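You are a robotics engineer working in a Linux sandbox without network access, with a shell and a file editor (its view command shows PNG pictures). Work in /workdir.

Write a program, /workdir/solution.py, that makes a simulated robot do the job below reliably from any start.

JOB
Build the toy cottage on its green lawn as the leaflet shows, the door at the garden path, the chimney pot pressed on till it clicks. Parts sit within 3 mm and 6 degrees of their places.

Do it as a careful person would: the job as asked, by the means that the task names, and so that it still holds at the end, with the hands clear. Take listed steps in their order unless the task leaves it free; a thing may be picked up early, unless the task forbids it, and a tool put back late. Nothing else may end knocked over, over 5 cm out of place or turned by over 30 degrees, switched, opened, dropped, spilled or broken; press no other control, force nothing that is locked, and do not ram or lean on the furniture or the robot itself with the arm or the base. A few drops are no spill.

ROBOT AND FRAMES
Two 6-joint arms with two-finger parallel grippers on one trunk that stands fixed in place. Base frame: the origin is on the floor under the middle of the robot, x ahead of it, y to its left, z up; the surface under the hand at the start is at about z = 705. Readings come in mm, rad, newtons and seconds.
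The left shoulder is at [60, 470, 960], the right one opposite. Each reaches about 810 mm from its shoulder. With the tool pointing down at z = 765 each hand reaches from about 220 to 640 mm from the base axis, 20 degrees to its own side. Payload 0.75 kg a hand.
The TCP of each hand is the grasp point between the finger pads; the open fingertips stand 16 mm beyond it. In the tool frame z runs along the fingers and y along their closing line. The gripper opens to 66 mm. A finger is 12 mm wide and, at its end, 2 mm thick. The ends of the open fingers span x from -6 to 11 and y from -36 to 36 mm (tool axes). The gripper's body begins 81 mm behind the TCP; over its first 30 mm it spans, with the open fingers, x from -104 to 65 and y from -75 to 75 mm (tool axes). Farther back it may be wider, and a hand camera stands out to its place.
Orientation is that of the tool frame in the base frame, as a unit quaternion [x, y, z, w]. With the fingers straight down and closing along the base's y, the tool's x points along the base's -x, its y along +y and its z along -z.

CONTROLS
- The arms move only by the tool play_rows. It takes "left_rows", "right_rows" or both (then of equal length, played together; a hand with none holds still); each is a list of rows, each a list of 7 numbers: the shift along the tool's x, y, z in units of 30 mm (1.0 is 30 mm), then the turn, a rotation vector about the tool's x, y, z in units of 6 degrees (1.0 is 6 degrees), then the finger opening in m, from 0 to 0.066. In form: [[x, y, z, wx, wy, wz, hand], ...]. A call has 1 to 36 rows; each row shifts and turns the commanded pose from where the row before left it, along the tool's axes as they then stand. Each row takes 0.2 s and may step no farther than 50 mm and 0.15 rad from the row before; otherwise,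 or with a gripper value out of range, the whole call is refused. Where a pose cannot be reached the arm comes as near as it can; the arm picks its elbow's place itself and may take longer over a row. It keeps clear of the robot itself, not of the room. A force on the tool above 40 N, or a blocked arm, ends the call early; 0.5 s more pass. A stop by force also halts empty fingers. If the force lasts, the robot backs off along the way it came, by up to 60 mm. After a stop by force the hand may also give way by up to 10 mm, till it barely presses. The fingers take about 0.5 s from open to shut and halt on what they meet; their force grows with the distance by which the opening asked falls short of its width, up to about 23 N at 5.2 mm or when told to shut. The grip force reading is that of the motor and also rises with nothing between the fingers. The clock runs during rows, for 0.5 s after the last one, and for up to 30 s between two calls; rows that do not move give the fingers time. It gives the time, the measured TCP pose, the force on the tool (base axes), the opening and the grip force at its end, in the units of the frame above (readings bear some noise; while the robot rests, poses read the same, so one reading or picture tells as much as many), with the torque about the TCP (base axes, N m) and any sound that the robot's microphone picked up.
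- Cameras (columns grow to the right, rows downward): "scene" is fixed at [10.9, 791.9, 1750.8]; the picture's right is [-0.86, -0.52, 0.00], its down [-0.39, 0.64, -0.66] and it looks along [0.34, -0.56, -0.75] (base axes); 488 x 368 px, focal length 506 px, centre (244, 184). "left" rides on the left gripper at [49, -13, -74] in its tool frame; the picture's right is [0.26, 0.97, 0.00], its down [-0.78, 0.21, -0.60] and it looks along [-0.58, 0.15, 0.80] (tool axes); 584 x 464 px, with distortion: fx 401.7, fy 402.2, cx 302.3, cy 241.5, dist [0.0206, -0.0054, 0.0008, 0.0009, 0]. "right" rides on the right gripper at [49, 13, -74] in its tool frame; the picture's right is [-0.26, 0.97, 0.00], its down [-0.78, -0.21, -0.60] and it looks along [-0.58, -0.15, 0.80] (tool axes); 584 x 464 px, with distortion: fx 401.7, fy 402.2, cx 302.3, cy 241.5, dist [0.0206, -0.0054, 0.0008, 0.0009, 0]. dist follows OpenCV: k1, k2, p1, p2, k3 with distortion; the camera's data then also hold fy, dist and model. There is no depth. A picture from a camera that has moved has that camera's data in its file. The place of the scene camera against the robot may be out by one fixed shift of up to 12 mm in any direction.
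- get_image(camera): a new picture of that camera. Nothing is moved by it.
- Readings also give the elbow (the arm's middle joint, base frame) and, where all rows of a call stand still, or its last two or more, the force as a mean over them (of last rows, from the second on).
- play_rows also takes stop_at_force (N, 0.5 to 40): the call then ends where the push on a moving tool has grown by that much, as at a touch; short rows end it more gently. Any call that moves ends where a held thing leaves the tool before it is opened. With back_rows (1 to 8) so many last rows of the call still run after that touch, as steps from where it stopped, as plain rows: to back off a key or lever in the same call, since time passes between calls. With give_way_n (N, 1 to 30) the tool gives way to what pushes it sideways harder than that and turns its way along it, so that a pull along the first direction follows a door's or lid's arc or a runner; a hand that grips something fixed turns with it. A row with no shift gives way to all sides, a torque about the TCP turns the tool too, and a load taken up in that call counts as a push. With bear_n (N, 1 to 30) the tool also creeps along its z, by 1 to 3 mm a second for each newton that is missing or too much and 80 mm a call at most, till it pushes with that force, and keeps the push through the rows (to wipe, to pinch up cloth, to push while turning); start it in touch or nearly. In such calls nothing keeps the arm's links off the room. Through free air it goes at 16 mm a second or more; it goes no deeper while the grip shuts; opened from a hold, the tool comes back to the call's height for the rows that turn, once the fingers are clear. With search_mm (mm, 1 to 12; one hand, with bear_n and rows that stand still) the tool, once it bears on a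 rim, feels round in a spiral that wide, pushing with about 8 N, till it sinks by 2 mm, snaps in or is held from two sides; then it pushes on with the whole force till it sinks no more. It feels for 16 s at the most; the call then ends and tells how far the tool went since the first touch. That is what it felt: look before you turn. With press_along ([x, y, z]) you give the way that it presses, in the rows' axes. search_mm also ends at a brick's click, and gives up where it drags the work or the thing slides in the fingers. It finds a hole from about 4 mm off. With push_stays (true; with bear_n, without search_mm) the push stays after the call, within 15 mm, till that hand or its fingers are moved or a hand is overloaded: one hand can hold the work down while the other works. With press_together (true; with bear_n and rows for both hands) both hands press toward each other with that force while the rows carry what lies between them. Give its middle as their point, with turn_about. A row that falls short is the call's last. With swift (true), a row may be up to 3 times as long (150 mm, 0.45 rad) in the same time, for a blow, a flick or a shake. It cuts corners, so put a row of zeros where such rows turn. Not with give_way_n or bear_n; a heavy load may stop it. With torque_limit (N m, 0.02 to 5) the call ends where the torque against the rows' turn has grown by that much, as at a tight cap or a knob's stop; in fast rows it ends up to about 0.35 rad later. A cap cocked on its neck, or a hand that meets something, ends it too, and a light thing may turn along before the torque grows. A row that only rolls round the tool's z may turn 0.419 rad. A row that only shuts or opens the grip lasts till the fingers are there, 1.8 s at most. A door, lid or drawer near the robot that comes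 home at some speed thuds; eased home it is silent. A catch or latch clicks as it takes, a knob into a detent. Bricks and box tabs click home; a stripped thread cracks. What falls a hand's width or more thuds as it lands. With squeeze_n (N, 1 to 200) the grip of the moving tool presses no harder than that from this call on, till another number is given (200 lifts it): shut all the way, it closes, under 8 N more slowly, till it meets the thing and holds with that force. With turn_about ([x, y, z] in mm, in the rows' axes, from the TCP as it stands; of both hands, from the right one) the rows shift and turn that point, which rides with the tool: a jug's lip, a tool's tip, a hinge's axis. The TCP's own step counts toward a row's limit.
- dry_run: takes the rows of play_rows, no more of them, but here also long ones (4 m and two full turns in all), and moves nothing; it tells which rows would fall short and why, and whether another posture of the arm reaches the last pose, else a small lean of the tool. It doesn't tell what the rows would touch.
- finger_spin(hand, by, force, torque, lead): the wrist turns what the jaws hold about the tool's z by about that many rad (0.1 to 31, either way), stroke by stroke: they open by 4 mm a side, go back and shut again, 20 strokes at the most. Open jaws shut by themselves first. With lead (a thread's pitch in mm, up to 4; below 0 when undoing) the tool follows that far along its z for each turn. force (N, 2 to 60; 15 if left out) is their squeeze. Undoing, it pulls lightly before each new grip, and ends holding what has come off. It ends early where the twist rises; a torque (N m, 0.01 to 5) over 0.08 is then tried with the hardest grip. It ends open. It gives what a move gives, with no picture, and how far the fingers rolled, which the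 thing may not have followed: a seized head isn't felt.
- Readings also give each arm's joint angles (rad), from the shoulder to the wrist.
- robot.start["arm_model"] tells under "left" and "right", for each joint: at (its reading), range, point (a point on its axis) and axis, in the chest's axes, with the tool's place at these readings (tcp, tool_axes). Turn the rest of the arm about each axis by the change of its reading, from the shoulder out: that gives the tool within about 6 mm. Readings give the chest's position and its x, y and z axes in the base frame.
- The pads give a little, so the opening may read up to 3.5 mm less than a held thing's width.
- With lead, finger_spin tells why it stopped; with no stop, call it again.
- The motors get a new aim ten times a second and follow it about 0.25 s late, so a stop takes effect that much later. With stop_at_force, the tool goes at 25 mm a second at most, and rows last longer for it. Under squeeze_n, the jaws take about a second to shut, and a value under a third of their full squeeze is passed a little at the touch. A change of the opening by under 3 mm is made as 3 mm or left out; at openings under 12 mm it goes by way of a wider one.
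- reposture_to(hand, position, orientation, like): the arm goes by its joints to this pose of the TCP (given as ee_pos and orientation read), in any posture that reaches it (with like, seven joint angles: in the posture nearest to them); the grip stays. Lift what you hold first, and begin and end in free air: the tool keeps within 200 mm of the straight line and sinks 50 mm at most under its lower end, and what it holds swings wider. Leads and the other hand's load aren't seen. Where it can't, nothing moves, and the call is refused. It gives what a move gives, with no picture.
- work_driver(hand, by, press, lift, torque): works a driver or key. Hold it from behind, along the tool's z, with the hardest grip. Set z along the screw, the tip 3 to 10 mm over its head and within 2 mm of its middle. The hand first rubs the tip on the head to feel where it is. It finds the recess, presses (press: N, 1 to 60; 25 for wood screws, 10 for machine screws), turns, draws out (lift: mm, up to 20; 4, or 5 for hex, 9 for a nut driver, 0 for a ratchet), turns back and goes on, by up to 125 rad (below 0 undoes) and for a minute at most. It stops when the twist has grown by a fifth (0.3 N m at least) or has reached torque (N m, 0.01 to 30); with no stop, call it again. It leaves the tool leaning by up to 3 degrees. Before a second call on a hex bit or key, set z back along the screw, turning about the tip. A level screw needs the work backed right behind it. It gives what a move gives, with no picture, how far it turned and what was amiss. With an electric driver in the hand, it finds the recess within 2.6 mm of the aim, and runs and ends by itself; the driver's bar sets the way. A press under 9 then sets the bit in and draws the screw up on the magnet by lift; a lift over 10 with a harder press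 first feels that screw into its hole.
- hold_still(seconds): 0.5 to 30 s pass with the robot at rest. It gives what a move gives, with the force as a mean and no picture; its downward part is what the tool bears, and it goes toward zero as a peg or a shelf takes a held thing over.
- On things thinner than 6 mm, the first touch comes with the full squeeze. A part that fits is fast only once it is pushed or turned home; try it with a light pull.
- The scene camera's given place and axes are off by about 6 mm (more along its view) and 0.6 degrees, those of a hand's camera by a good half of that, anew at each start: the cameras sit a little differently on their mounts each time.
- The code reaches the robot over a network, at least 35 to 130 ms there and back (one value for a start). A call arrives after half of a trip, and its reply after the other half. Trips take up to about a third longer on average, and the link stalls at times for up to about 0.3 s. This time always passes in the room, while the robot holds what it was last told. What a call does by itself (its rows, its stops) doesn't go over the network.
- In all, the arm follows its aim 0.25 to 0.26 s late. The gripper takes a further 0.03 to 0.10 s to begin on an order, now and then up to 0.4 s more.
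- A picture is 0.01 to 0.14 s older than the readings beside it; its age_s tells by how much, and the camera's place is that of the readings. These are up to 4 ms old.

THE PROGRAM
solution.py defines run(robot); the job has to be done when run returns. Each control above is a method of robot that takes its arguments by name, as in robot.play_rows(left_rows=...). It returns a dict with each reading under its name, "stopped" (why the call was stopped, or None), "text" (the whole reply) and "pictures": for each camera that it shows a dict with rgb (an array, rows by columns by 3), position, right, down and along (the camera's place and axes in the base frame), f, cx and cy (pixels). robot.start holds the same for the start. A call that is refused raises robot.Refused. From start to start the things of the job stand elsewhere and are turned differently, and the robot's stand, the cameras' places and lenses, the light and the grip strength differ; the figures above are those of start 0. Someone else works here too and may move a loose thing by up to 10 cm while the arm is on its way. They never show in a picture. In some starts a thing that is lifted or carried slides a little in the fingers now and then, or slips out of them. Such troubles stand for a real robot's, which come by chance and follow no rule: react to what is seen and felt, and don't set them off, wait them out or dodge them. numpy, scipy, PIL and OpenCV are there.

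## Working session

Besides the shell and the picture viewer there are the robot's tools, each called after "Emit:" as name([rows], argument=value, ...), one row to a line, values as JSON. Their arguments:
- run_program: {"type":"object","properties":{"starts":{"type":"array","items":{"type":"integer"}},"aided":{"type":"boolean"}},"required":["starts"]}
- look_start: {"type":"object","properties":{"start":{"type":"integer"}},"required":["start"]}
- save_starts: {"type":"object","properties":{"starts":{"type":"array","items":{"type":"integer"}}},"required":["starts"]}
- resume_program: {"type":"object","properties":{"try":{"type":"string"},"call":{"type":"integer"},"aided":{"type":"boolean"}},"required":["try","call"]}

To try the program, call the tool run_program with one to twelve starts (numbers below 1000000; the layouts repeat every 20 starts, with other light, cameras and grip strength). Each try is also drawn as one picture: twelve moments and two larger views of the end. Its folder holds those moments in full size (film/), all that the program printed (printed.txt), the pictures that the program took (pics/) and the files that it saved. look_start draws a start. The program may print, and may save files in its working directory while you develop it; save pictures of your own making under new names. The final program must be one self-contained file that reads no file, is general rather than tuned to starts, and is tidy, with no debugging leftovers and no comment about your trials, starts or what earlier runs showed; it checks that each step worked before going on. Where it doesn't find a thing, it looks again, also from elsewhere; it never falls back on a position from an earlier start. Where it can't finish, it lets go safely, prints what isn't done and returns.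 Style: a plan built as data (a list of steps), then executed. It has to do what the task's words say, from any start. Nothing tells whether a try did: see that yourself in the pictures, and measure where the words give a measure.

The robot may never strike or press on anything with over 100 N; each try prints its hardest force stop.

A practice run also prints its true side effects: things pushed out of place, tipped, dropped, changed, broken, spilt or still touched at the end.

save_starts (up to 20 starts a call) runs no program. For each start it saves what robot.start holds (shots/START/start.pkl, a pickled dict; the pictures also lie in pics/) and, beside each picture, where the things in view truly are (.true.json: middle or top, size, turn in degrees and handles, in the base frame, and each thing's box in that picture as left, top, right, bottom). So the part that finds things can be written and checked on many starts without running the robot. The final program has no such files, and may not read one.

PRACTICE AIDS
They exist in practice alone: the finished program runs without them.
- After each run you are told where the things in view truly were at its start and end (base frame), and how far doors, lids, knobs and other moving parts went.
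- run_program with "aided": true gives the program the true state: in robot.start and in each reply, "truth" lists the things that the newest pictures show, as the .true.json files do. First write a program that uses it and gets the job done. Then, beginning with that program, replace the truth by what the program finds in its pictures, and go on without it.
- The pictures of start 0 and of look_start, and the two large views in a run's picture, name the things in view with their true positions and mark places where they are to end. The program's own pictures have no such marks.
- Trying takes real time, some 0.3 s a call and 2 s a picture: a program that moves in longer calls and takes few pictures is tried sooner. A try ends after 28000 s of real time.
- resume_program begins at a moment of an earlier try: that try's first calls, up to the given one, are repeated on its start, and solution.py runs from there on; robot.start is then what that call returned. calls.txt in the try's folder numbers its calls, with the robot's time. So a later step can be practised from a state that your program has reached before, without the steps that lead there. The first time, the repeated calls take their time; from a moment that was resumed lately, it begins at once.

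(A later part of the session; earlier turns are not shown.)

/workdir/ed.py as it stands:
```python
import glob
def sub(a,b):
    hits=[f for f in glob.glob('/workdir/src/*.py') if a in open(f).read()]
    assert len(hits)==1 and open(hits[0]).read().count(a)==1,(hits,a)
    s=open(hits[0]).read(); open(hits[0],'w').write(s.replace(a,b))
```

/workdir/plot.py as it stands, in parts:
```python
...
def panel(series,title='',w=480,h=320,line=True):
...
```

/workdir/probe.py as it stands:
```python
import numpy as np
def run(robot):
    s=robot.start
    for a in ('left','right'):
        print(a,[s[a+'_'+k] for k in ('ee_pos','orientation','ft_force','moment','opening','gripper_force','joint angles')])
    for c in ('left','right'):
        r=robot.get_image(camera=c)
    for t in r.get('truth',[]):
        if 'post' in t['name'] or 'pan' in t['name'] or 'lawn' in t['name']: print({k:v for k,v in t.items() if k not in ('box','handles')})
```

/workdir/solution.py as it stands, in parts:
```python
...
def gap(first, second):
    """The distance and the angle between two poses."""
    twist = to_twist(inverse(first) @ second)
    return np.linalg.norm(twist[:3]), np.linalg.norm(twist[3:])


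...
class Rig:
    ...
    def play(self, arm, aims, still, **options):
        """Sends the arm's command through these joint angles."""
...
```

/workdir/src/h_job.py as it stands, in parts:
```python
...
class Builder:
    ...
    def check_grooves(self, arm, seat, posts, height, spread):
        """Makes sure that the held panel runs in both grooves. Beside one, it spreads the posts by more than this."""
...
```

```bash
cd /workdir && grep -B22 -A8 'is caught' runs/059_start6015/trace.txt | cut -c1-220; echo; grep -B16 -A14 'is caught' runs/059_start6013/trace.txt | cut -c1-220; cat rw.py
```

```text
  match d188 call 465 right lawn 0.98/77 post 0.87/23 post 0.97/66 post 0.95/53 post 0.95/53 white panel 1.00/24 yellow panel 0.92/24 blue panel 1.00/24 white panel 0.80/80 finger 1.00/58 finger 1.00/70
align 0 [1.04 1.52 9.27 0.06 0.   0.28]
  match d189 call 469 left lawn 0.99/112 post 0.92/25 post 0.69/47 post 1.00/9 post 0.89/8 white panel 1.00/36 blue panel 1.00/63 white panel 0.87/89 finger 0.76/61 finger 0.75/42
  match d190 call 470 right lawn 0.98/79 post 0.91/22 post 0.95/66 post 0.94/53 post 0.91/54 white panel 1.00/24 yellow panel 0.96/24 blue panel 1.00/24 white panel 0.85/83 finger 1.00/56 finger 1.00/70
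align 1 [0.44 0.45 0.26 0.25 0.11 0.05]
ease [ 0.02  0.08  0.49 -0.05  0.01 -0.17] [ 0.8 -1.4  5.8]
ease [-0.44  0.34 -0.06  0.01  0.08 -0.1 ] [ 12.9 -11.4  -2.7]
ease [-0.61  0.11 -0.24  0.4   0.6   0.09] [-13.6  11.1   0. ]
ease [-0.3  -0.57  0.3   0.1   0.1   0.01] [-13.   10.8  -0.7]
  match d191 call 481 left lawn 0.99/97 post 0.77/26 post 0.70/49 post 1.00/18 post 0.94/16 white panel 1.00/31 blue panel 1.00/54 white panel 0.86/83 finger 0.71/61 finger 0.72/42
  match d192 call 482 right lawn 0.96/84 post 0.90/20 post 0.96/68 post 0.93/55 post 0.88/52 white panel 1.00/24 yellow panel 0.88/24 blue panel 1.00/24 white panel 0.91/74 finger 1.00/57 finger 1.00/70
entered [-0.68 -0.96 73.57  0.04  0.2  -0.48]
SPAN 77.0 0.1
lower [-0.48  0.03  0.75  0.12  0.22 -0.01] [ 2.1 -0.8  5.1]
  match d193 call 484 left lawn 0.99/90 post 0.73/15 post 0.55/40 post 0.92/12 post 0.92/23 white panel 0.85/26 blue panel 1.00/55 white panel 0.87/79 finger 0.77/61 finger 0.75/42
  match d194 call 485 right lawn 0.98/85 post 0.86/20 post 0.94/68 post 0.89/54 post 0.86/51 white panel 1.00/25 yellow panel 0.81/25 blue panel 0.96/25 white panel 0.90/56 finger 1.00/53 finger 1.00/70
entered [-0.54 -0.33 48.71  0.04  0.22  0.  ]
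SPAN 55 0.1
lower [-1.44  0.92  0.91  0.1   0.27  0.01] [ 2.4 -1.9  4.6]
lower [-1.08 -0.11  1.18  0.09  0.25  0.02] [ 1.5 -3.1  4.5]
lower [-2.42  2.04  8.39  0.41  0.61  0.  ] [-0.2  1.  14.6]
lower [-2.67  3.25  7.98  0.81  0.53  0.22] [-2.2  0.6 18. ]
TROUBLE the white panel is caught
put left 0.0 [  -2.99   -0.06   75.48 -179.92   -0.02    0.44]
vantage [-0.7   0.7   1.41 -1.1   0.94  0.8 ]
  match d195 call 497 left lawn 1.00/90 post 0.90/29 post 0.71/43 white panel 0.98/39 blue panel 0.95/36 white panel 0.89/75 finger 0.68/67 finger 0.77/42
  match d196 call 498 right lawn 0.99/77 post 0.92/23 post 0.97/66 post 0.96/53 post 0.86/54 white panel 1.00/24 yellow panel 0.96/24 blue panel 0.96/23 white panel 0.75/67 finger 1.00/62 finger 1.00/70
  match d197 call 500 left lawn 1.00/123 post 0.97/28 post 0.68/46 post 0.91/10 white panel 1.00/40 blue panel 0.98/51 white panel 0.88/84 finger 0.76/67 finger 0.75/42
  match d198 call 501 right lawn 0.99/76 post 0.92/24 post 0.97/65 post 0.91/54 post 0.88/54 white panel 1.00/24 yellow panel 1.00/23 blue panel 1.00/23 white panel 0.76/83 finger 1.00/58 finger 1.00/70
align 0 [0.19 0.82 7.74 0.06 0.28 0.16]
  match d199 call 503 left lawn 0.99/111 post 0.93/28 post 0.58/47 post 0.67/2 post 0.80/9 white panel 1.00/39 blue panel 0.98/54 white panel 0.89/85 finger 0.78/67 finger 0.77/42

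ease [-1.19  0.29 -0.47  0.42 -0.36 -0.1 ] [-13.2  21.4  -0.9]
  match d182 call 424 left lawn 1.00/95 post 0.22/8 post 0.80/4 post 0.63/32 white panel 1.00/15 blue panel 0.97/38 white panel 0.94/68 finger 1.00/41 finger 0.80/40
  match d183 call 424 left lawn 1.00/95 post 0.80/4 post 0.63/32 white panel 1.00/15 blue panel 0.97/38 white panel 0.94/68 finger 1.00/41 finger 0.80/40
  match d184 call 425 right lawn 0.96/137 post 0.94/31 post 0.95/54 post 0.88/39 post 0.87/42 white panel 0.92/11 yellow panel 0.80/24 blue panel 1.00/14 white panel 0.91/52 finger 0.99/69 finger 0.95/72
entered [-1.08  1.42 72.14  0.5  -0.39 -0.2 ]
SPAN 77.0 1.4
   unforced
lower [-0.67  0.41  0.54  0.    0.14  0.01] [0.9 0.1 5.1]
  match d185 call 427 left lawn 0.99/93 post 0.32/11 post 0.67/2 post 0.44/25 white panel 1.00/15 blue panel 1.00/22 white panel 1.00/67 finger 1.00/41 finger 0.82/40
  match d186 call 427 left lawn 0.99/93 post 0.67/2 post 0.44/25 white panel 1.00/15 blue panel 1.00/22 white panel 1.00/67 finger 1.00/41 finger 0.82/40
  match d187 call 428 right lawn 0.96/136 post 0.91/31 post 0.96/55 post 0.90/38 post 0.75/42 white panel 0.92/11 yellow panel 0.80/24 blue panel 1.00/14 white panel 0.97/35 finger 0.99/69 finger 0.95/72
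entered [-1.32  0.49 48.14 -0.03  0.5  -0.05]
SPAN 55 3.5
lower [0.19 1.22 1.6  0.12 0.05 0.11] [ 2.2 -1.   7.1]
lower [ 3.07  1.41  8.08  0.42 -0.58  0.13] [ 2.7 -3.8 12.6]
lower [ 3.47  1.57  5.91  0.52 -0.76  0.21] [ 4.3 -6.8 12.5]
TROUBLE the white panel is caught
put left 0.1 [   5.38    0.02   74.84    0.23 -171.68    0.05]
vantage [-0.62  0.24  2.07 -0.93  0.63  1.4 ]
  match d188 call 441 left lawn 0.01/84 post 0.00/18 post 0.00/8 post 0.07/42 white panel 0.16/30 blue panel 0.05/42 white panel 1.00/70 finger 1.00/40 finger 0.80/40
  match d189 call 441 left white panel 1.00/71 finger 1.00/40 finger 0.80/40
  match d190 call 442 right lawn 0.03/138 post 0.31/28 post 0.00/55 post 0.29/48 post 0.06/37 white panel 0.00/12 yellow panel 0.61/24 blue panel 0.00/20 white panel 0.80/65 roof 1.00/2 finger 1.00/69 finger 0.93/72
  match d191 call 442 right yellow panel 0.65/24 white panel 0.80/65 roof 1.00/2 finger 1.00/69 finger 0.93/72
  match d192 call 442 left lawn 0.02/86 post 0.00/17 post 0.00/3 post 0.02/43 white panel 0.19/30 blue panel 0.00/42
  match d193 call 442 right lawn 0.01/140 post 0.30/27 post 0.00/56 post 0.14/47 post 0.05/37 white panel 0.08/11 blue panel 0.00/20
  match d194 call 442 right lawn 0.03/141 post 0.33/29 post 0.00/55 post 0.29/48 post 0.03/40 white panel 0.00/12 blue panel 0.00/21
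  match d195 call 442 left lawn 0.00/78 post 0.00/12 post 0.00/7 post 0.02/43 white panel 0.03/29 blue panel 0.05/43
TROUBLE the lawn is not where it was
  match d196 call 446 right yellow panel 1.00/9 roof 0.98/69 finger 1.00/69 finger 0.93/72
  match d197 call 446 right lawn 1.00/171 post 0.86/21 post 0.96/20 post 0.80/23 post 0.71/24 white panel 0.97/29 blue panel 0.87/37 finger 1.00/69 finger 0.93/72
   spot lawn 0.54 [430.   3. 716.] [0. 0. 1.] 1 0.94/329
import sys,pickle,glob,numpy as np
d=sorted(glob.glob('runs/%s*'%sys.argv[1]))[0]; R=pickle.load(open(d+'/raw.pkl','rb')); a,b=int(sys.argv[2]),int(sys.argv[3])
for i,r in enumerate(R,1):
    if a<=i<=b:
        if r[0]=='shoot': print(i,'shoot',r[1]); continue
        c,k,rep,_=r; s=k.get('hand') or ('left' if 'left_rows' in k else 'right'); rows=k.get(s+'_rows')
        print(i,c[:9],s,len(rows) if rows else '',round(rows[-1][6]*1000) if rows else '',k.get('squeeze_n',''),'t',rep['clock'],rep[s+'_ee_pos'],'F',rep[s+'_ft_force'],'open',rep[s+'_opening'],rep[s+'_gripper_force'],rep.get('heard') or '',rep['stopped'] or '')
```

```bash
cd /workdir && python3 rw.py 059_start6015 482 497; sed -n 482,500p runs/059_start6015/calls.txt; cp probe.py solution.py
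```

```text
482 shoot right
483 play_rows left 6 0  t 452.0 [435.8, 126.1, 851.6] F [2.1, -0.8, 5.1] open 3.9 32.9  
484 shoot left
485 shoot right
486 play_rows left 5 0  t 453.9 [436.7, 125.2, 832.1] F [2.4, -1.9, 4.6] open 3.9 33.0  
487 play_rows left 5 0  t 455.5 [436.2, 126.2, 814.3] F [1.5, -3.1, 4.5] open 3.9 32.7  
488 play_rows left 4 0  t 456.9 [437.1, 124.5, 810.6] F [-0.2, 1.0, 14.6] open 3.9 33.0  
489 play_rows left 4 0  t 458.2 [437.5, 123.9, 810.2] F [-2.2, 0.6, 18.0] open 3.9 32.6  
490 play_rows left 3 0 200 t 459.4 [437.6, 123.8, 810.2] F [-2.2, -0.4, 19.1] open 3.9 32.9  
491 play_rows left 6 0  t 461.1 [438.3, 124.9, 838.4] F [0.3, -0.2, -8.6] open 3.9 33.2  
492 play_rows left 5 0  t 462.7 [438.5, 125.2, 867.7] F [0.4, -0.7, -9.4] open 3.9 32.5  
493 play_rows left 5 0  t 464.3 [438.0, 125.6, 899.1] F [1.4, 0.0, -8.5] open 3.9 33.4  
494 reposture left    t 465.1 [435.0, 125.3, 911.3] F [1.7, -0.2, -7.9] open 3.9 32.7  
495 reposture right    t 466.4 [401.4, -3.3, 869.9] F [0.1, 1.7, -6.8] open 65.9 0.1  
496 play_rows right 3 66 200 t 467.5 [402.0, -3.1, 870.8] F [1.0, 0.1, -6.6] open 65.9 0.1  
497 shoot left
482 450.1 s get_image
483 452.0 s play_rows
484 452.1 s get_image
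485 452.2 s get_image
486 453.9 s play_rows
487 455.5 s play_rows
488 456.9 s play_rows
489 458.2 s play_rows
490 459.4 s play_rows
491 461.1 s play_rows
492 462.7 s play_rows
493 464.3 s play_rows
494 465.1 s reposture_to
495 466.4 s reposture_to
496 467.5 s play_rows
497 467.6 s get_image
498 467.7 s get_image
499 469.4 s play_rows
500 469.5 s get_image
```

```bash
cd /workdir && ls src && cat build.sh && wc -l src/* && cat src/h_job.py
```

```text
a_geometry.py
b_colour.py
c_world.py
c_z_search.py
d_shapes.py
e_arm.py
f_rig.py
g_parts.py
g_z_planner.py
h_job.py
i_plan.py
#!/bin/bash
# usage: build.sh [experiment.py]  -> solution.py
cd /workdir; cat src/*.py > lib.py
if [ -n "$1" ]; then cat lib.py dev.py tracing.py aid.py $1 | grep -v '^from plot' > solution.py
else grep -v '^ *note(\|self\.debug' lib.py > solution.py; fi
   201 src/a_geometry.py
   114 src/b_colour.py
   212 src/c_world.py
    83 src/c_z_search.py
    74 src/d_shapes.py
   215 src/e_arm.py
   285 src/f_rig.py
   100 src/g_parts.py
   114 src/g_z_planner.py
   639 src/h_job.py
    49 src/i_plan.py
  2086 total


# ---------------------------------------------------------------- finding things

class Lost(Trouble):
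    """A thing is not where it was believed to be."""

    WORDS = "is not where it was"

    def __init__(self, thing):
        super().__init__(f"the {thing.name} {self.WORDS}")
        self.thing = thing


class PoorHold(Lost):
    """A part has slipped in or from the fingers, or can't get to its seat the way that it is held."""

    WORDS = "is not held as it has to be"


class Scout:
    """Knows the things of the job, and finds and checks them with the hands' cameras."""

    def __init__(self, rig):
        self.rig, self.world = rig, rig.world
        world = rig.world
        self.lawn = Thing(world, "lawn", lawn_shape(), "green", [(shift(z=22), 1)], 0.3)
        self.rack = Thing(world, "rack", rack_shape(), "yellow", [(np.eye(4), 1)], 0.3)
        self.posts = [make_post(world) for _ in POST_SLOTS]
        self.panels = [make_panel(world, length, colour)
                       for length, colour in ((69, "white"), (99, "yellow"), (99, "blue"), (69, "white"))]
        self.roof, self.pot = make_roof(world), make_pot(world)
        self.parts = [*self.posts, *self.panels, self.roof, self.pot]
        for post, slot in zip(self.posts, POST_SLOTS):
            post.put(self.rack, slot, spreads(0.6, 0.2, 0.4, 1.5))
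        for panel, slot in zip(self.panels, PANEL_SLOTS):
            panel.put(self.rack, slot, spreads(0.8, 0.2, 1.5, 0.7))
        self.views = {arm: world.match(arm.picture, arm.camera, arm.fingers) for arm in rig.arms}

    def look(self, *arms, without=()):
        """Matches the things in a new picture of each arm's camera. What doesn't fit is left out."""
        things = [thing for thing in (self.lawn, *self.parts) if thing.known() and thing not in without]
        self.views = {}
        for arm in arms:
            picture, before = self.rig.shoot(arm), self.world.snapshot()
            self.views[arm] = matches = self.world.match(picture, arm.camera, things + arm.fingers, without)
            fitting = [body for body, match in matches.items() if match.count < 8 or match.share > 0.35]
            if len(fitting) < len(matches):
                self.world.restore(before)
                matches.update(self.world.match(picture, arm.camera, fitting, without) if fitting else {})

    def confirm(self, thing, play=None, about=np.eye(4)):
        """Whether, by the last look, the thing may be at its place or else is seen within this play of it."""
        family = thing.family()
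        match = overall(self.views.values(), family)
        if match.share < 0.65 and play is not None:
            before = self.world.snapshot()
            for arms in itertools.permutations(self.views):
                thing.loosen(play, about)
                wider = overall([self.world.match(arm.picture, arm.camera, family) for arm in arms], family)
                if wider.share > 0.55 and np.prod(wider) > 1.3 * np.prod(match) + 4:
                    note('moved', thing.name, match, wider)
                    return True
                self.world.restore(before)
        return match.count < (8 if thing in self.parts else 25) or match.share > 0.35

    def consider(self, part, placed, play):
        """Puts a held part at about this other pose, if that suits the last look better."""
        before, here = self.world.snapshot(), overall(self.views.values(), [part])
        part.local = inverse(part.parent.placed()) @ placed
        part.loosen(play, inverse(part.local))
        there = overall([self.world.match(arm.picture, arm.camera, [part]) for arm in self.views], [part])
        note('PREFER', '%.2f/%d' % here, '%.2f/%d' % there, '%.1f' % (merit(there) - merit(here)))
        if merit(there) <= merit(here):
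            self.world.restore(before)

    def allow_for_pushes(self):
        """Work on the cottage shifts the lawn a little, and its parts within their play."""
        self.lawn.loosen(spreads(0.4, 0.0, 0.0, 0.2))
        for part in self.lawn.family()[1:]:
            part.loosen(spreads(0.2, 0.1, 0.4, 0.3))

    def overlook(self, point, distances):
        """Brings a free hand's camera over the point, as near as it may, and gives that arm."""
        rig, options = self.rig, []
        for arm in [arm for arm in rig.arms if not arm.held]:
            for (rank, distance), lean, roll in itertools.product(enumerate(distances), (0, 15, 30), range(0, 360, 20)):
                away = point - arm.chain.shoulder
                axes = about_z(np.arctan2(away[1], away[0])) @ about_y(np.pi - lean * DEG) @ about_z(roll * DEG)
                tool = pose(point - distance * axes[:, 2], axes) @ inverse(arm.camera.local)
                effort = rank + lean / 30 + np.linalg.norm(away) / 200
                options += [(cost + effort + 0.1 * np.abs(posture - arm.angles).sum(), arm, posture)
                            for posture, cost in arm.postures(tool)]
        free = (option for option in sorted(options, key=lambda option: option[0])
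                if Space(rig, option[1], [rig.other(option[1])], [66]).clearance(option[2]) > 19)
        for _, arm, posture in itertools.islice(free, 3):
            with suppress(NoWay):
                rig.go(arm, [posture], 66)
                return arm
        raise NoWay("no hand gets a view")

    def close_up(self, thing):
        return self.overlook(thing.middle(), 125 + 1.3 * thing.shape.radius + np.array([0, 45, 100, 170]))

    def spot(self, thing, arm):
        """Searches a new picture for the thing, and puts it where it fits best. Tells whether it has."""
        rig, world, family = self.rig, self.world, thing.family()
        self.look(arm, without=family)
        search, figure = Search(world, arm.picture, arm.camera, family), thing.figure()
        finds = [find for rest, turns in thing.rests
                 for find in search.places(figure, thing.colour, shift(z=TABLE) @ rest, turns,
                                           lambda seed: seed[0] < rig.back)]
        finds = sorted([find for find in finds if find.score > 0.18], key=lambda find: -find.score)
        before, best, tried = world.snapshot(), (1.5, None), []
        for find in [find for find in finds if find.score > 0.65 * finds[0].score]:
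            for placed in [find.placed] + thing.look_alikes(find.placed):
                if any(gap(placed, old)[0] < 5 and gap(placed, old)[1] < 0.3 for old in tried):
                    continue
                tried.append(placed)
                thing.put(None, placed, np.zeros(6))
                about = thing.upright()
                thing.loosen(spreads(40, thing.unsure, thing.unsure / 2, 30), about)
                thing.tie(arm.camera, about, placed @ about, spreads(2 + 0.02 * figure.radius, 100, 50, 5))
                match = overall([world.match(arm.picture, arm.camera, family + arm.fingers)], family)
                note('   spot',thing.name,'%.2f'%find.score,np.round(thing.middle()),np.round(thing.placed()[:3,2],2),int(yaw_of(thing.placed())/DEG),'%.2f/%d'%match)
                afloat = (thing.middle() - apply(placed, thing.shape.middle))[2] / max(thing.unsure, 3)
                best = max(best, (merit(match) - afloat ** 2 / 2, world.snapshot()), key=lambda option: option[0])
                world.restore(before)
        world.restore(best[1] or before)
        return best[1] is not None

    def find(self, thing, hint, within=np.inf):
        """Looks for the thing from high up, first around the hint, and then from close by."""
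        hint, before = np.r_[hint[:2], TABLE], (thing.parent, thing.local)
        lookouts = [point for point in box((300, 450), range(-480, 481, 160), (TABLE,))
                    if np.linalg.norm(point - hint) < within]
        for point in [hint] + sorted(lookouts, key=lambda point: np.linalg.norm(point - hint)):
            with suppress(Trouble):
                if not self.spot(thing, self.overlook(point, (420, 470))):
                    continue
                arm = self.close_up(thing)
                if not self.spot(thing, arm):
                    self.look(arm)
                    if not self.confirm(thing):
                        raise Lost(thing)
                if thing is self.rack:
                    self.rig.back = thing.middle()[0] + 150
                return
            thing.put(*before, spreads(2, 1, 1, 2))
        raise Trouble(f"the {thing.name} is nowhere to be seen")

    def find_again(self, thing):
        """Finds a thing that has moved, either with what it stands on or by itself."""
        hint = thing.middle()
        if thing.parent:
            with suppress(Trouble):
                self.find(thing.root(), thing.root().middle(), 200)
                self.look(*self.views)
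                if self.confirm(thing, spreads(3, 2, 3, 6), thing.upright()):
                    return
        self.find(thing, hint)

    def missing(self):
        """The parts of the cottage that neither the last look nor a closer one shows where they were put."""
        def doubtful(part):
            match = overall(self.views.values(), [part])
            return match.count > 20 and match.share < 0.15

        for part in list(filter(doubtful, self.lawn.family()[1:])):
            note('doubtful', part.name)
            self.look(self.close_up(part))
            if doubtful(part):
                yield part

    def inspect(self):
        """Looks over the finished cottage, and makes sure that all that shows of it is in its place."""
        self.look(self.overlook(self.roof.middle(), (260, 320, 380)))
        for part in self.missing():
            raise Lost(part)


# ---------------------------------------------------------------- the work

class Builder:
    """Takes parts and puts them in their seats, looking before and after each move."""

    ATTEMPTS = 7
    SLIDE = np.array([1.5, 0.05, 2.0, 0.1 * DEG, 2.5 * DEG, 0.1 * DEG])

    def __init__(self, scout):
        self.scout, self.rig, self.world = scout, scout.rig, scout.world
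        self.orders = {}

    def approach(self, part, hold, backed, opening):
        """Brings a hand to the part. The function gives the tool's pose at a distance before its goal."""
        rig, arm = self.rig, hold.arm
        rig.go(arm, hold.postures, opening)
        for distance, loose in ((25, spreads(1.2, 2.0, 1.0, 1.0)), (0, spreads(0.7, 0.8, 0.8, 0.8))):
            self.scout.look(arm)
            if not self.scout.confirm(part, spreads(4, 2, 3, 6), part.upright()):
                raise Lost(part)
            target = backed(part.placed() @ hold.tool, distance)
            rig.glide(arm, target)
            rig.hone(arm, target, np.eye(4), loose, 3)

    def close_on(self, part, hold, backed):
        """Shuts the fingers on the part."""
        arm = hold.arm
        self.approach(part, hold, backed, part.width + 12)
        self.rig.grip(arm, 0)
        note('gripped', arm.opening, tw(to_twist(inverse(part.placed() @ hold.tool) @ arm.placed())))
        if not part.fills(arm.opening):
            raise Lost(part)
        part.put(arm, inverse(hold.tool), np.array([1, 0.3, 1, 0.5 * DEG, 1.5 * DEG, 0.5 * DEG]), hold.tool)
        arm.held = part

    def check_hold(self, arm, *watchers):
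        """Sees how the part lies in the fingers now."""
        part = arm.held
        part.loosen(self.SLIDE, inverse(part.local))
        self.scout.look(arm, *watchers)
        self.scout.confirm(part, 5 * self.SLIDE, inverse(part.local))
        if not part.fills(arm.opening):
            raise PoorHold(part)

    def watch(self, arm):
        """Looks at the held part and the cottage with both cameras."""
        self.check_hold(arm, self.rig.other(arm))
        if not self.scout.confirm(self.scout.lawn, spreads(3, 0.1, 0.05, 2)):
            raise Lost(self.scout.lawn)

    def let_go(self, arm, backed):
        """Opens the fingers and draws them back."""
        part, arm.held = arm.held, None
        self.rig.grip(arm, part.width + 10)
        self.rig.glide(arm, backed(arm.placed(), 45))

    def fetch(self, part, seat):
        """Gets the part into a hand that can put it in the seat, and gives that delivery."""
        rig = self.rig
        if part.parent not in rig.arms:
            hold = Planner(rig, part, seat()).pickup()
            note('pickup', hold.arm.name, '%.1f' % hold.cost, tw(to_twist(hold.tool)))
            self.close_on(part, hold, above)
            part.origin = part.placed() if part.origin is None else part.origin
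            rig.glide(hold.arm, above(hold.arm.placed(), LIFT))
            self.back_off(hold.arm)
            self.check_hold(hold.arm)
        for _ in range(3):
            arm, planner = part.parent, Planner(rig, part, seat())
            put = planner.delivery(arm)
            relay = planner.relay([Hold(0.0, arm, inverse(part.local), None)], 3.0, put.cost if put else np.inf)
            if put and not relay:
                return put
            if not relay:
                break
            note('relay', '%.1f' % relay.cost, tw(to_twist(relay.taker.tool)))
            rig.park(relay.taker.arm)
            rig.go(arm, [relay.meeting])
            self.check_hold(arm)
            self.close_on(part, relay.taker, behind)
            self.let_go(arm, behind)
            self.back_off(arm)
            self.check_hold(part.parent)
        raise PoorHold(part)

    def post_watch(self, put, base, seat):
        """Sets the free hand where it sees best how the other one brings the part to the seat."""
        rig, arm, watcher, part = self.rig, put.arm, self.rig.other(put.arm), put.arm.held
        space, focus = Space(rig, watcher, openings=[66]), above(seat, part.entry)
        for posture in put.postures:
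            space.mind(posture)
        ready = arm.chain.nearest(above(focus, 5) @ inverse(part.local), put.postures[1])
        with arm.imagined(ready):
            known = self.world.insight(arm.picture, arm.camera, [part, base], focus)
        for distances in ((185, 250), (320, 400)):
            with arm.imagined(ready):
                posture = rig.vantage(space, [part, base], focus, known, distances)
            note('vantage', posture)
            if posture is not None:
                with suppress(NoWay):
                    rig.travel(watcher, posture)
< truncated lines 312-356 >
...:
        """Lowers the held part along its guides, with so many tries to work it down if it is held up."""
        for _ in range(2):
            self.rig.glide(arm, target, arm.held.local, 6.0)
            note('lower', tw(to_twist(inverse(target) @ arm.held.placed())), arm.force)
            if (arm.held.placed() - target)[2, 3] < 5.0:
                return
        self.settle(arm, target, np.eye(4), spreads(0.5, 1.2, 0.7, 0.5), 5.0, tries)

    def miss(self, arm, seat):
        return to_twist(inverse(seat()) @ arm.held.placed())

    def check_entry(self, arm, seat, height, aside):
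        """Makes sure that the held part has gone in: it is no higher over the seat and no farther aside than this."""
        self.scout.allow_for_pushes()
        self.watch(arm)
        miss = self.miss(arm, seat)
        note('entered', tw(miss))
        if miss[2] > height or np.linalg.norm(miss[:2]) > aside:
            raise Trouble(f"the {arm.held.name} has not gone in")

    def plant(self, arm, seat):
        """Lowers a post into its socket in a soft grip, which lets the socket's bevel lead it.

        A post that stands on the rim slides up in that grip unfelt, so the pictures have to rule that out.
        """
        post, entry = arm.held, arm.held.entry
        self.align(arm, lambda: above(seat(), entry + 3), np.eye(4), spreads(0.6, 1.5, 0.6, 0.7))
        self.rig.grip(arm, 0, 2.5)
        self.ease(arm, [above(seat(), entry + 2), above(seat(), entry - 7)], np.eye(4), spreads(0.4, 1.2, 0.7, 0.7))
        self.check_entry(arm, seat, entry - 3.5, 6)
        self.lower(arm, above(seat(), -1))
        self.watch(arm)
        self.scout.consider(post, above(post.placed(), entry - self.miss(arm, seat)[2]), 1.5 * self.SLIDE)
        note('PLANTED', tw(self.miss(arm, seat)))
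        if self.miss(arm, seat)[2] > entry / 2:
            raise Trouble("the post stands on the rim of its socket")

    def slide_in(self, arm, seat):
        """Leads a panel into the grooves, one lower corner before the other, and down without force."""
        panel = arm.held
        half = panel.shape.high[0]
        posts = [min(self.scout.posts, key=lambda post: gap(post.placed(), seat() @ shift(way * half))[0])
                 for way in (1, -1)]

        def corner(way, inward, height, rise):
            one, other = apply(inverse(seat()), tops_of(posts))
            gate = seat() @ shift(*(one + other) / 2) @ spin(z=(one - other)[1] / (one - other)[0])
            return gate @ shift(way * (half - inward), 0, height) @ spin(y=way * rise / (2 * half))

        way = max((1, -1), key=lambda way: arm.chain.stretch(
            corner(way, 1.2, 3, 7) @ shift(-way * half) @ inverse(panel.local)))
        about, loose = shift(way * half), np.array([0.7, 0.4, 1.2, 0.8 * DEG, 0.7 * DEG, 0.4 * DEG])
        self.align(arm, lambda: corner(way, 1.2, 3, 7), about, 1.3 * loose)
        stages = ((1.2, 2, 7), (1.2, -4.5, 7), (-0.4, -4.5, 7), (-0.4, -6, 1.5), (0, -10, 0))
        self.ease(arm, [corner(way, *stage) for stage in stages], about, loose)
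        self.check_grooves(arm, seat, posts, panel.entry - 6, 2.7)
        self.lower(arm, above(seat(), 48), 0)
        self.check_grooves(arm, seat, posts, 55, 3.7)
        for height in (28, 10, -1):
            self.lower(arm, above(seat(), height), 0)

    def check_grooves(self, arm, seat, posts, height, spread):
        """Makes sure that the held panel runs in both grooves. Beside one, it spreads the posts by more than this."""
        self.check_entry(arm, seat, height, 5)
        for post in posts:
            self.scout.confirm(post, spreads(0.3, 0.1, 2.0, 1.0))
        one, other = tops_of(posts)
        note('SPAN', height, '%.1f' % (np.linalg.norm(one - other) - gap(posts[0].home, posts[1].home)[0]))
        if np.linalg.norm(one - other) > gap(posts[0].home, posts[1].home)[0] + spread:
            raise Trouble(f"the {arm.held.name} has missed a groove")

    def sink(self, arm, seat):
        """Lowers the roof straight onto the posts, however they lean."""
        entry = arm.held.entry

        def over(height):
            tops = apply(inverse(seat()), tops_of(self.scout.posts))[:, :2]
            holes = np.sign(tops) * SOCKET
            yaw = (holes[:, 0] * tops[:, 1] - holes[:, 1] * tops[:, 0]).sum() / (holes ** 2).sum()
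            return seat() @ shift(*tops.mean(0), height) @ spin(z=yaw)

        self.align(arm, lambda: over(entry + 3.5), np.eye(4), spreads(0.6, 1.5, 0.6, 0.5))
        self.ease(arm, [over(entry + 2.5), over(entry - 4), seat()], np.eye(4), spreads(0.4, 1.2, 0.6, 0.4))
        self.check_entry(arm, seat, entry - 4.7, 4)

    def cap(self, arm, seat):
        """Sets the pot on the chimney's peg, feeling round for it, and pushes it on as far as the fingers hold it."""
        rig, pot = self.rig, arm.held
        loose = spreads(0.3, 1.0, 1.2, 8)
        self.align(arm, lambda: above(seat(), pot.entry + 2.5), np.eye(4), 1.3 * loose)
        rig.heard = ""
        self.ease(arm, [above(seat(), pot.entry + 1.5), above(seat(), pot.entry - 5.5)], np.eye(4), loose)
        self.check_entry(arm, seat, pot.entry - 2, 3)
        self.ease(arm, [above(seat(), pot.entry - 5.5), seat()], np.eye(4), loose)
        self.press(arm, 3)
        self.centre(arm)

    def centre(self, arm):
        """Leads the roof, which the pressing shifts within its play, by the pot back over the middle of the lawn."""
        pot, lawn = arm.held, self.scout.lawn.placed()
        on_lawn = inverse(lawn) @ pot.placed()
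        arm.drift[:] = 0
        self.rig.hone(arm, lawn @ shift(*-on_lawn[:2, 3]) @ on_lawn, pot.local, spreads(0.5, 1.0, 1.2, 8), 5)

    def press(self, arm, give):
        """Pushes down ever harder, at last with a slight sway, till the pot clicks or the tool has sunk this far."""
        rig, eased, height, push = self.rig, arm.aim, arm.placed()[2, 3], 0.0
        for k in range(24):
            if "snap" in rig.heard or arm.placed()[2, 3] < height - give:
                break
            push += 3 * (arm.force[2] < 27)
            rig.bear(arm, eased, 4 * (arm.force[2] > 20) * around(k) - push * UP)
            note('bear', '%.1f' % (arm.placed()[2, 3] - height), arm.force, rig.heard)
        rig.play(arm, [eased], 1)

    def press_home(self):
        """Presses the pot on with the fingertips, one on each side of its axis, unless it has clicked already."""
        rig, pot = self.rig, self.scout.pot
        touches = [grasp((0, 0, pot.shape.high[2] + 2), 0, tilt, 0, edge=np.sign(tilt)) for tilt in range(-48, 49, 12)]
        for _ in range(4):
            if "snap" in rig.heard:
                return
            with suppress(Trouble):
                planner = Planner(rig, pot, pot.placed())
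                hold = cheapest(planner.roomy(hold) for arm in rig.arms for touch in touches
                                for hold in planner.deliveries(arm, touch))
                if hold:
                    note('touch', hold.arm.name, tw(to_twist(hold.tool)))
                    self.approach(pot, hold, above, 7)
                    self.press(hold.arm, 6)
            for arm in rig.arms:
                self.withdraw(arm)
        if "snap" not in rig.heard:
            raise Trouble("the pot has not clicked")

    def attempt(self, part, base, local, insert):
        """Takes the part from wherever it is, puts it in its seat, which lies so on the base, and checks it."""
        rig, scout = self.rig, self.scout
        put = self.fetch(part, lambda: base.placed() @ local)
        arm, watcher = put.arm, rig.other(put.arm)
        local = local @ put.tool @ part.local
        note('put', arm.name, '%.1f' % put.cost, tw(to_twist(put.tool)))

        def seat():
            return base.placed() @ local

        rig.go(arm, put.postures)
        self.post_watch(put, base, seat())
        self.watch(arm)
        insert(arm, seat)
        part.put(base, local, spreads(0.6, 2.0, 0.7, 1.2))
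        self.let_go(arm, above)
        scout.allow_for_pushes()
        scout.look(watcher, arm)
        if not self.seated(part, local):
            part.loosen(spreads(1, 2, 1.5, 1.5))
            scout.look(scout.close_up(part))
            if not self.seated(part, local):
                raise Lost(part)
        part.tie(base, np.eye(4), seat(), spreads(0.5, 0.2, 0.8, 1.5))
        part.home = local

    def seated(self, part, local):
        """Whether the last look shows the part in its seat."""
        seen = self.scout.confirm(part, spreads(3, 8, 4, 4))
        miss = to_twist(inverse(local) @ part.local)
        note('SEATED', part.name, seen, tw(miss), tw(part.doubt(part.parent)))
        return seen and np.linalg.norm(np.r_[miss[:2], max(miss[2], 0)]) < 2.4 and np.linalg.norm(miss[3:5]) < 4 * DEG

    def withdraw(self, arm):
        """Gets a hand clear after trouble: it lifts what it holds, or else opens and backs away."""
        rig, part = self.rig, arm.held
        if arm.aim is None:
            rig.relax(arm)
        if part:
            rig.grip(arm, 0)
            if arm.opening < 1.0:
                arm.held = None
                part.put(None, NOWHERE @ part.placed(), np.zeros(6))
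            else:
                part.loosen(2 * self.SLIDE, inverse(part.local))
        elif arm.asked == 0:
            rig.grip(arm, min(arm.opening + 12, 66))
        self.back_off(arm)

    def back_off(self, arm):
        """Draws the hand straight up or back till it and its load are in free air."""
        rig, space = self.rig, Space(self.rig, arm)
        for _ in range(5):
            if space.clearance(arm.true_angles()) > 10:
                break
            ways = [backed(arm.placed(), 30) for backed in ((above,) if arm.held else (above, behind))]
            rig.glide(arm, max(ways, key=lambda tool: space.clearance(arm.chain.nearest(tool, arm.true_angles()))))

    def fit(self, part, base, seats, insert):
        """Puts the part in the farthest free seat. After trouble it finds what has moved, and tries again."""
        free = [seat for seat in seats if all(gap(seat, other.local)[0] > 10 for other in base.family()[1:])]
        local = max(free, key=lambda seat: np.linalg.norm((base.placed() @ seat)[:3, 3] - part.middle()))
        self.orders[part], trouble = (base, seats, insert), None
        for _ in range(self.ATTEMPTS):
            try:
                if trouble:
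                    self.recover(part, trouble)
                self.attempt(part, base, local, insert)
                break
            except Trouble as new:
                print(f"{part.name}: {new}")
                note('TROUBLE', new)
                trouble = new
        else:
            raise trouble
        for other in self.scout.missing():
            self.scout.find(other, other.middle())
            self.fit(other, *self.orders[other])

    def recover(self, part, trouble):
        """Gets the hands clear, sets down what is poorly held, and finds what is lost.

        Posts that were pushed aside stand upright again. A post that lies is tried by either end in turn.
        """
        for arm in sorted(self.rig.arms, key=lambda arm: arm.held is not None):
            self.withdraw(arm)
            if arm.held and isinstance(trouble, PoorHold):
                self.put_aside(arm)
        if isinstance(trouble, NoWay):
            self.park_both()
        for post in self.scout.posts:
            if post is not part and post.parent is self.scout.lawn:
                post.put(post.parent, post.home, spreads(0.4, 0.2, 0.6, 1.2))
        self.scout.allow_for_pushes()
        if isinstance(trouble, Lost) and trouble.thing.root() not in self.rig.arms:
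            if part.parent in self.rig.arms:
                self.rig.park(part.parent)
            self.scout.find_again(trouble.thing)
        if not part.known():
            self.scout.find(part, part.middle())
        elif part in self.scout.posts and part.parent is None and lying(part.placed()):
            part.put(None, part.end_for_end(part.placed()), spreads(1.5, 1.5, 2, 2))

    def carry_off(self, arm):
        """Carries the held part over a free spot, and gives its pose there. All but posts go back where they lay."""
        rig, part = self.rig, arm.held
        still = Space(rig, arm).still
        spots = box(rig.back - np.arange(60, 250, 30), range(-450, 451, 30), (TABLE,))
        spots = sorted(spots, key=lambda spot: np.linalg.norm(spot - part.middle()))
        places = (pose(spot, about_z(yaw * DEG)) for spot in spots for yaw in range(0, 360, 60))
        free = (placed for placed in places
                if all(shape.distance(part.shape, back @ placed, 16) > 15 for shape, back, _ in still))
        for placed in itertools.chain([] if part in self.scout.posts else [part.origin], free):
            put = Planner(rig, part, above(placed, 3)).delivery(arm)
            if put:
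                with suppress(NoWay):
                    rig.go(arm, put.postures)
                    return placed @ put.tool @ part.local
        raise Trouble(f"there is no place to set the {part.name} down")

    def put_aside(self, arm):
        """Sets the held part down and lets it go."""
        placed = self.carry_off(arm)
        try:
            self.rig.glide(arm, above(placed, 22), arm.held.local)
            self.scout.look(arm)
            self.rig.hone(arm, above(placed, 14), arm.held.local, spreads(0.5, 2.0, 0.7, 0.7))
            self.lower(arm, above(placed, -1))
        except Trouble:
            self.rig.relax(arm)
        arm.held.hang_on(None)
        self.let_go(arm, above)

    def stand_down(self):
        """Leaves both hands empty and clear of the work."""
        for arm in self.rig.arms:
            with suppress(Trouble):
                self.withdraw(arm)
                if arm.held:
                    self.put_aside(arm)
        self.park_both()

    def park_both(self):
        """Takes both hands to their sides. Each gets a second turn, in case the other one was in its way."""
        for arm in 2 * self.rig.arms:
            with suppress(Trouble):
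                self.rig.park(arm)


def overall(views, bodies):
    """How well these bodies fit in these pictures, all taken together."""
    matches = [view[body] for view in views for body in bodies if body in view]
    count = sum(match.count for match in matches)
    return Match(sum(map(np.prod, matches)) / max(count, 1e-6), count)


def merit(match):
    """By how many the points of an outline that fit exceed half of them."""
    return match.count * (match.share - 0.5)


def tops_of(posts):
    return np.array([apply(post.placed(), (0, 0, POST_HEIGHT)) for post in posts])


def around(count):
    """Level directions, one for each count, that soon cover the whole circle."""
    return about_z(2.4 * count)[:, 0]


def above(frame, height):
    return shift(z=height) @ frame


def behind(tool, distance):
    return tool @ shift(z=-distance)
```

```bash
cd /workdir && python3 - <<'E'
from ed import sub
sub("self.check_grooves(arm, seat, posts, panel.entry - 6, 2.7)","self.check_grooves(arm, seat, posts, panel.entry - 6)")
sub("self.check_grooves(arm, seat, posts, 55, 3.7)","self.check_grooves(arm, seat, posts, 55)")
sub('''    def check_grooves(self, arm, seat, posts, height, spread):
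        """Makes sure that the held panel runs in both grooves. Beside one, it spreads the posts by more than this."""''','''    def check_grooves(self, arm, seat, posts, height):
        """Makes sure that the held panel runs in both grooves. Beside one, it spreads the posts beyond their play."""''')
sub("gap(posts[0].home, posts[1].home)[0] + spread:","gap(posts[0].home, posts[1].home)[0] + 2.7:")
E
sed -n 305,360p src/h_job.py; cat src/i_plan.py; cat ex11.py; ./build.sh ex11.py; python3 -m py_compile solution.py && echo ok
```

```text
        """
        rig, frame = self.rig, arm.held.local @ about
        for count in range(tries):
            height = (arm.placed() @ frame - target)[2, 3]
            if height < within:
                return
            if count % 4 < 3:
                rig.nudge(arm, pose(2 * around(count)) @ target, frame, loose)
            else:
                rig.hone(arm, above(target, height + 2.5), frame, loose, 4)
                rig.creep(arm, above(target, height + 1.5), target, frame, loose)
            note('feel', tw(to_twist(inverse(target) @ arm.held.placed() @ about)), arm.force)
        if (arm.placed() @ frame - target)[2, 3] > within:
            raise Trouble(f"the {arm.held.name} is caught")

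    def ease(self, arm, stages, about, loose):
        """Leads a frame on the held part through these poses, and makes sure that nothing holds it up."""
        for first, last in zip(stages, stages[1:]):
            self.rig.creep(arm, first, last, arm.held.local @ about, loose)
            note('ease', tw(to_twist(inverse(last) @ arm.held.placed() @ about)), arm.force)
            self.settle(arm, last, about, loose, 3.0)

    def lower(self, arm, target, tries=12):
        """Lowers the held part along its guides, with so many tries to work it down if it is held up."""
        for _ in range(2):
            self.rig.glide(arm, target, arm.held.local, 6.0)
            note('lower', tw(to_twist(inverse(target) @ arm.held.placed())), arm.force)
            if (arm.held.placed() - target)[2, 3] < 5.0:
                return
        self.settle(arm, target, np.eye(4), spreads(0.5, 1.2, 0.7, 0.5), 5.0, tries)

    def miss(self, arm, seat):
        return to_twist(inverse(seat()) @ arm.held.placed())

    def check_entry(self, arm, seat, height, aside):
        """Makes sure that the held part has gone in: it is no higher over the seat and no farther aside than this."""
        self.scout.allow_for_pushes()
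        self.watch(arm)
        miss = self.miss(arm, seat)
        note('entered', tw(miss))
        if miss[2] > height or np.linalg.norm(miss[:2]) > aside:
            raise Trouble(f"the {arm.held.name} has not gone in")

    def plant(self, arm, seat):
        """Lowers a post into its socket in a soft grip, which lets the socket's bevel lead it.

        A post that stands on the rim slides up in that grip unfelt, so the pictures have to rule that out.
        """
        post, entry = arm.held, arm.held.entry
        self.align(arm, lambda: above(seat(), entry + 3), np.eye(4), spreads(0.6, 1.5, 0.6, 0.7))
        self.rig.grip(arm, 0, 2.5)
        self.ease(arm, [above(seat(), entry + 2), above(seat(), entry - 7)], np.eye(4), spreads(0.4, 1.2, 0.7, 0.7))
        self.check_entry(arm, seat, entry - 3.5, 6)
        self.lower(arm, above(seat(), -1))
        self.watch(arm)
        self.scout.consider(post, above(post.placed(), entry - self.miss(arm, seat)[2]), 1.5 * self.SLIDE)


# ---------------------------------------------------------------- the plan

Step = namedtuple("Step", "words action arguments")


def make_plan(scout, builder):
    """The steps of the leaflet. The lawn's y points away from the garden path."""
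    lawn, roof, pot = scout.lawn, scout.roof, scout.pot
    one_side, door, back, other_side = scout.panels
    sockets = [shift(*SOCKET * corner, -SOCKET_DEPTH) for corner in CORNERS]
    sides = [shift(way * SOCKET[0]) @ spin(z=np.pi / 2) for way in (1, -1)]
    left, ahead, right = ((400, y) for y in (320, 0, -320))
    return [
        Step("find the rack", scout.find, (scout.rack, left)),
        Step("find the roof", scout.find, (roof, right)),
        Step("find the lawn", scout.find, (lawn, ahead)),
        *[Step(f"stand post {number} in a socket", builder.fit, (post, lawn, sockets, builder.plant))
          for number, post in enumerate(scout.posts, 1)],
        Step("slide in the back wall", builder.fit, (back, lawn, [shift(y=SOCKET[1])], builder.slide_in)),
        Step("slide in one side wall", builder.fit, (one_side, lawn, sides, builder.slide_in)),
        Step("slide in the other side wall", builder.fit, (other_side, lawn, sides, builder.slide_in)),
        Step("slide in the door at the path", builder.fit, (door, lawn, [shift(y=-SOCKET[1])], builder.slide_in)),
        Step("set the roof on", builder.fit, (roof, lawn, [shift(z=PANEL_HEIGHT)], builder.sink)),
        Step("find the chimney pot", scout.find, (pot, right)),
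        Step("set the pot on the chimney", builder.fit, (pot, roof, [shift(z=CHIMNEY_HEIGHT)], builder.cap)),
        Step("press the pot on till it clicks", builder.press_home, ()),
        Step("check the cottage", scout.inspect, ()),
    ]


def run(robot):
    scout = Scout(Rig(robot))
    builder = Builder(scout)
    plan = make_plan(scout, builder)
    for number, step in enumerate(plan):
        note('=====', step.words)
        try:
            step.action(*step.arguments)
        except Exception as trouble:
            note('EXC', __import__('traceback').format_exc())
            print(f"Gave up: {trouble}.")
            print("Not done:", "; ".join(left.words for left in plan[number:]))
            note('GAVE UP', trouble)
            break
    else:
        print("The cottage is built.")
    builder.stand_down()
_run=run
def run(robot):
  try: _run(robot)
  except Exception:
    import traceback; say(traceback.format_exc()); print('CRASH')
  finally: finish()
ok
```

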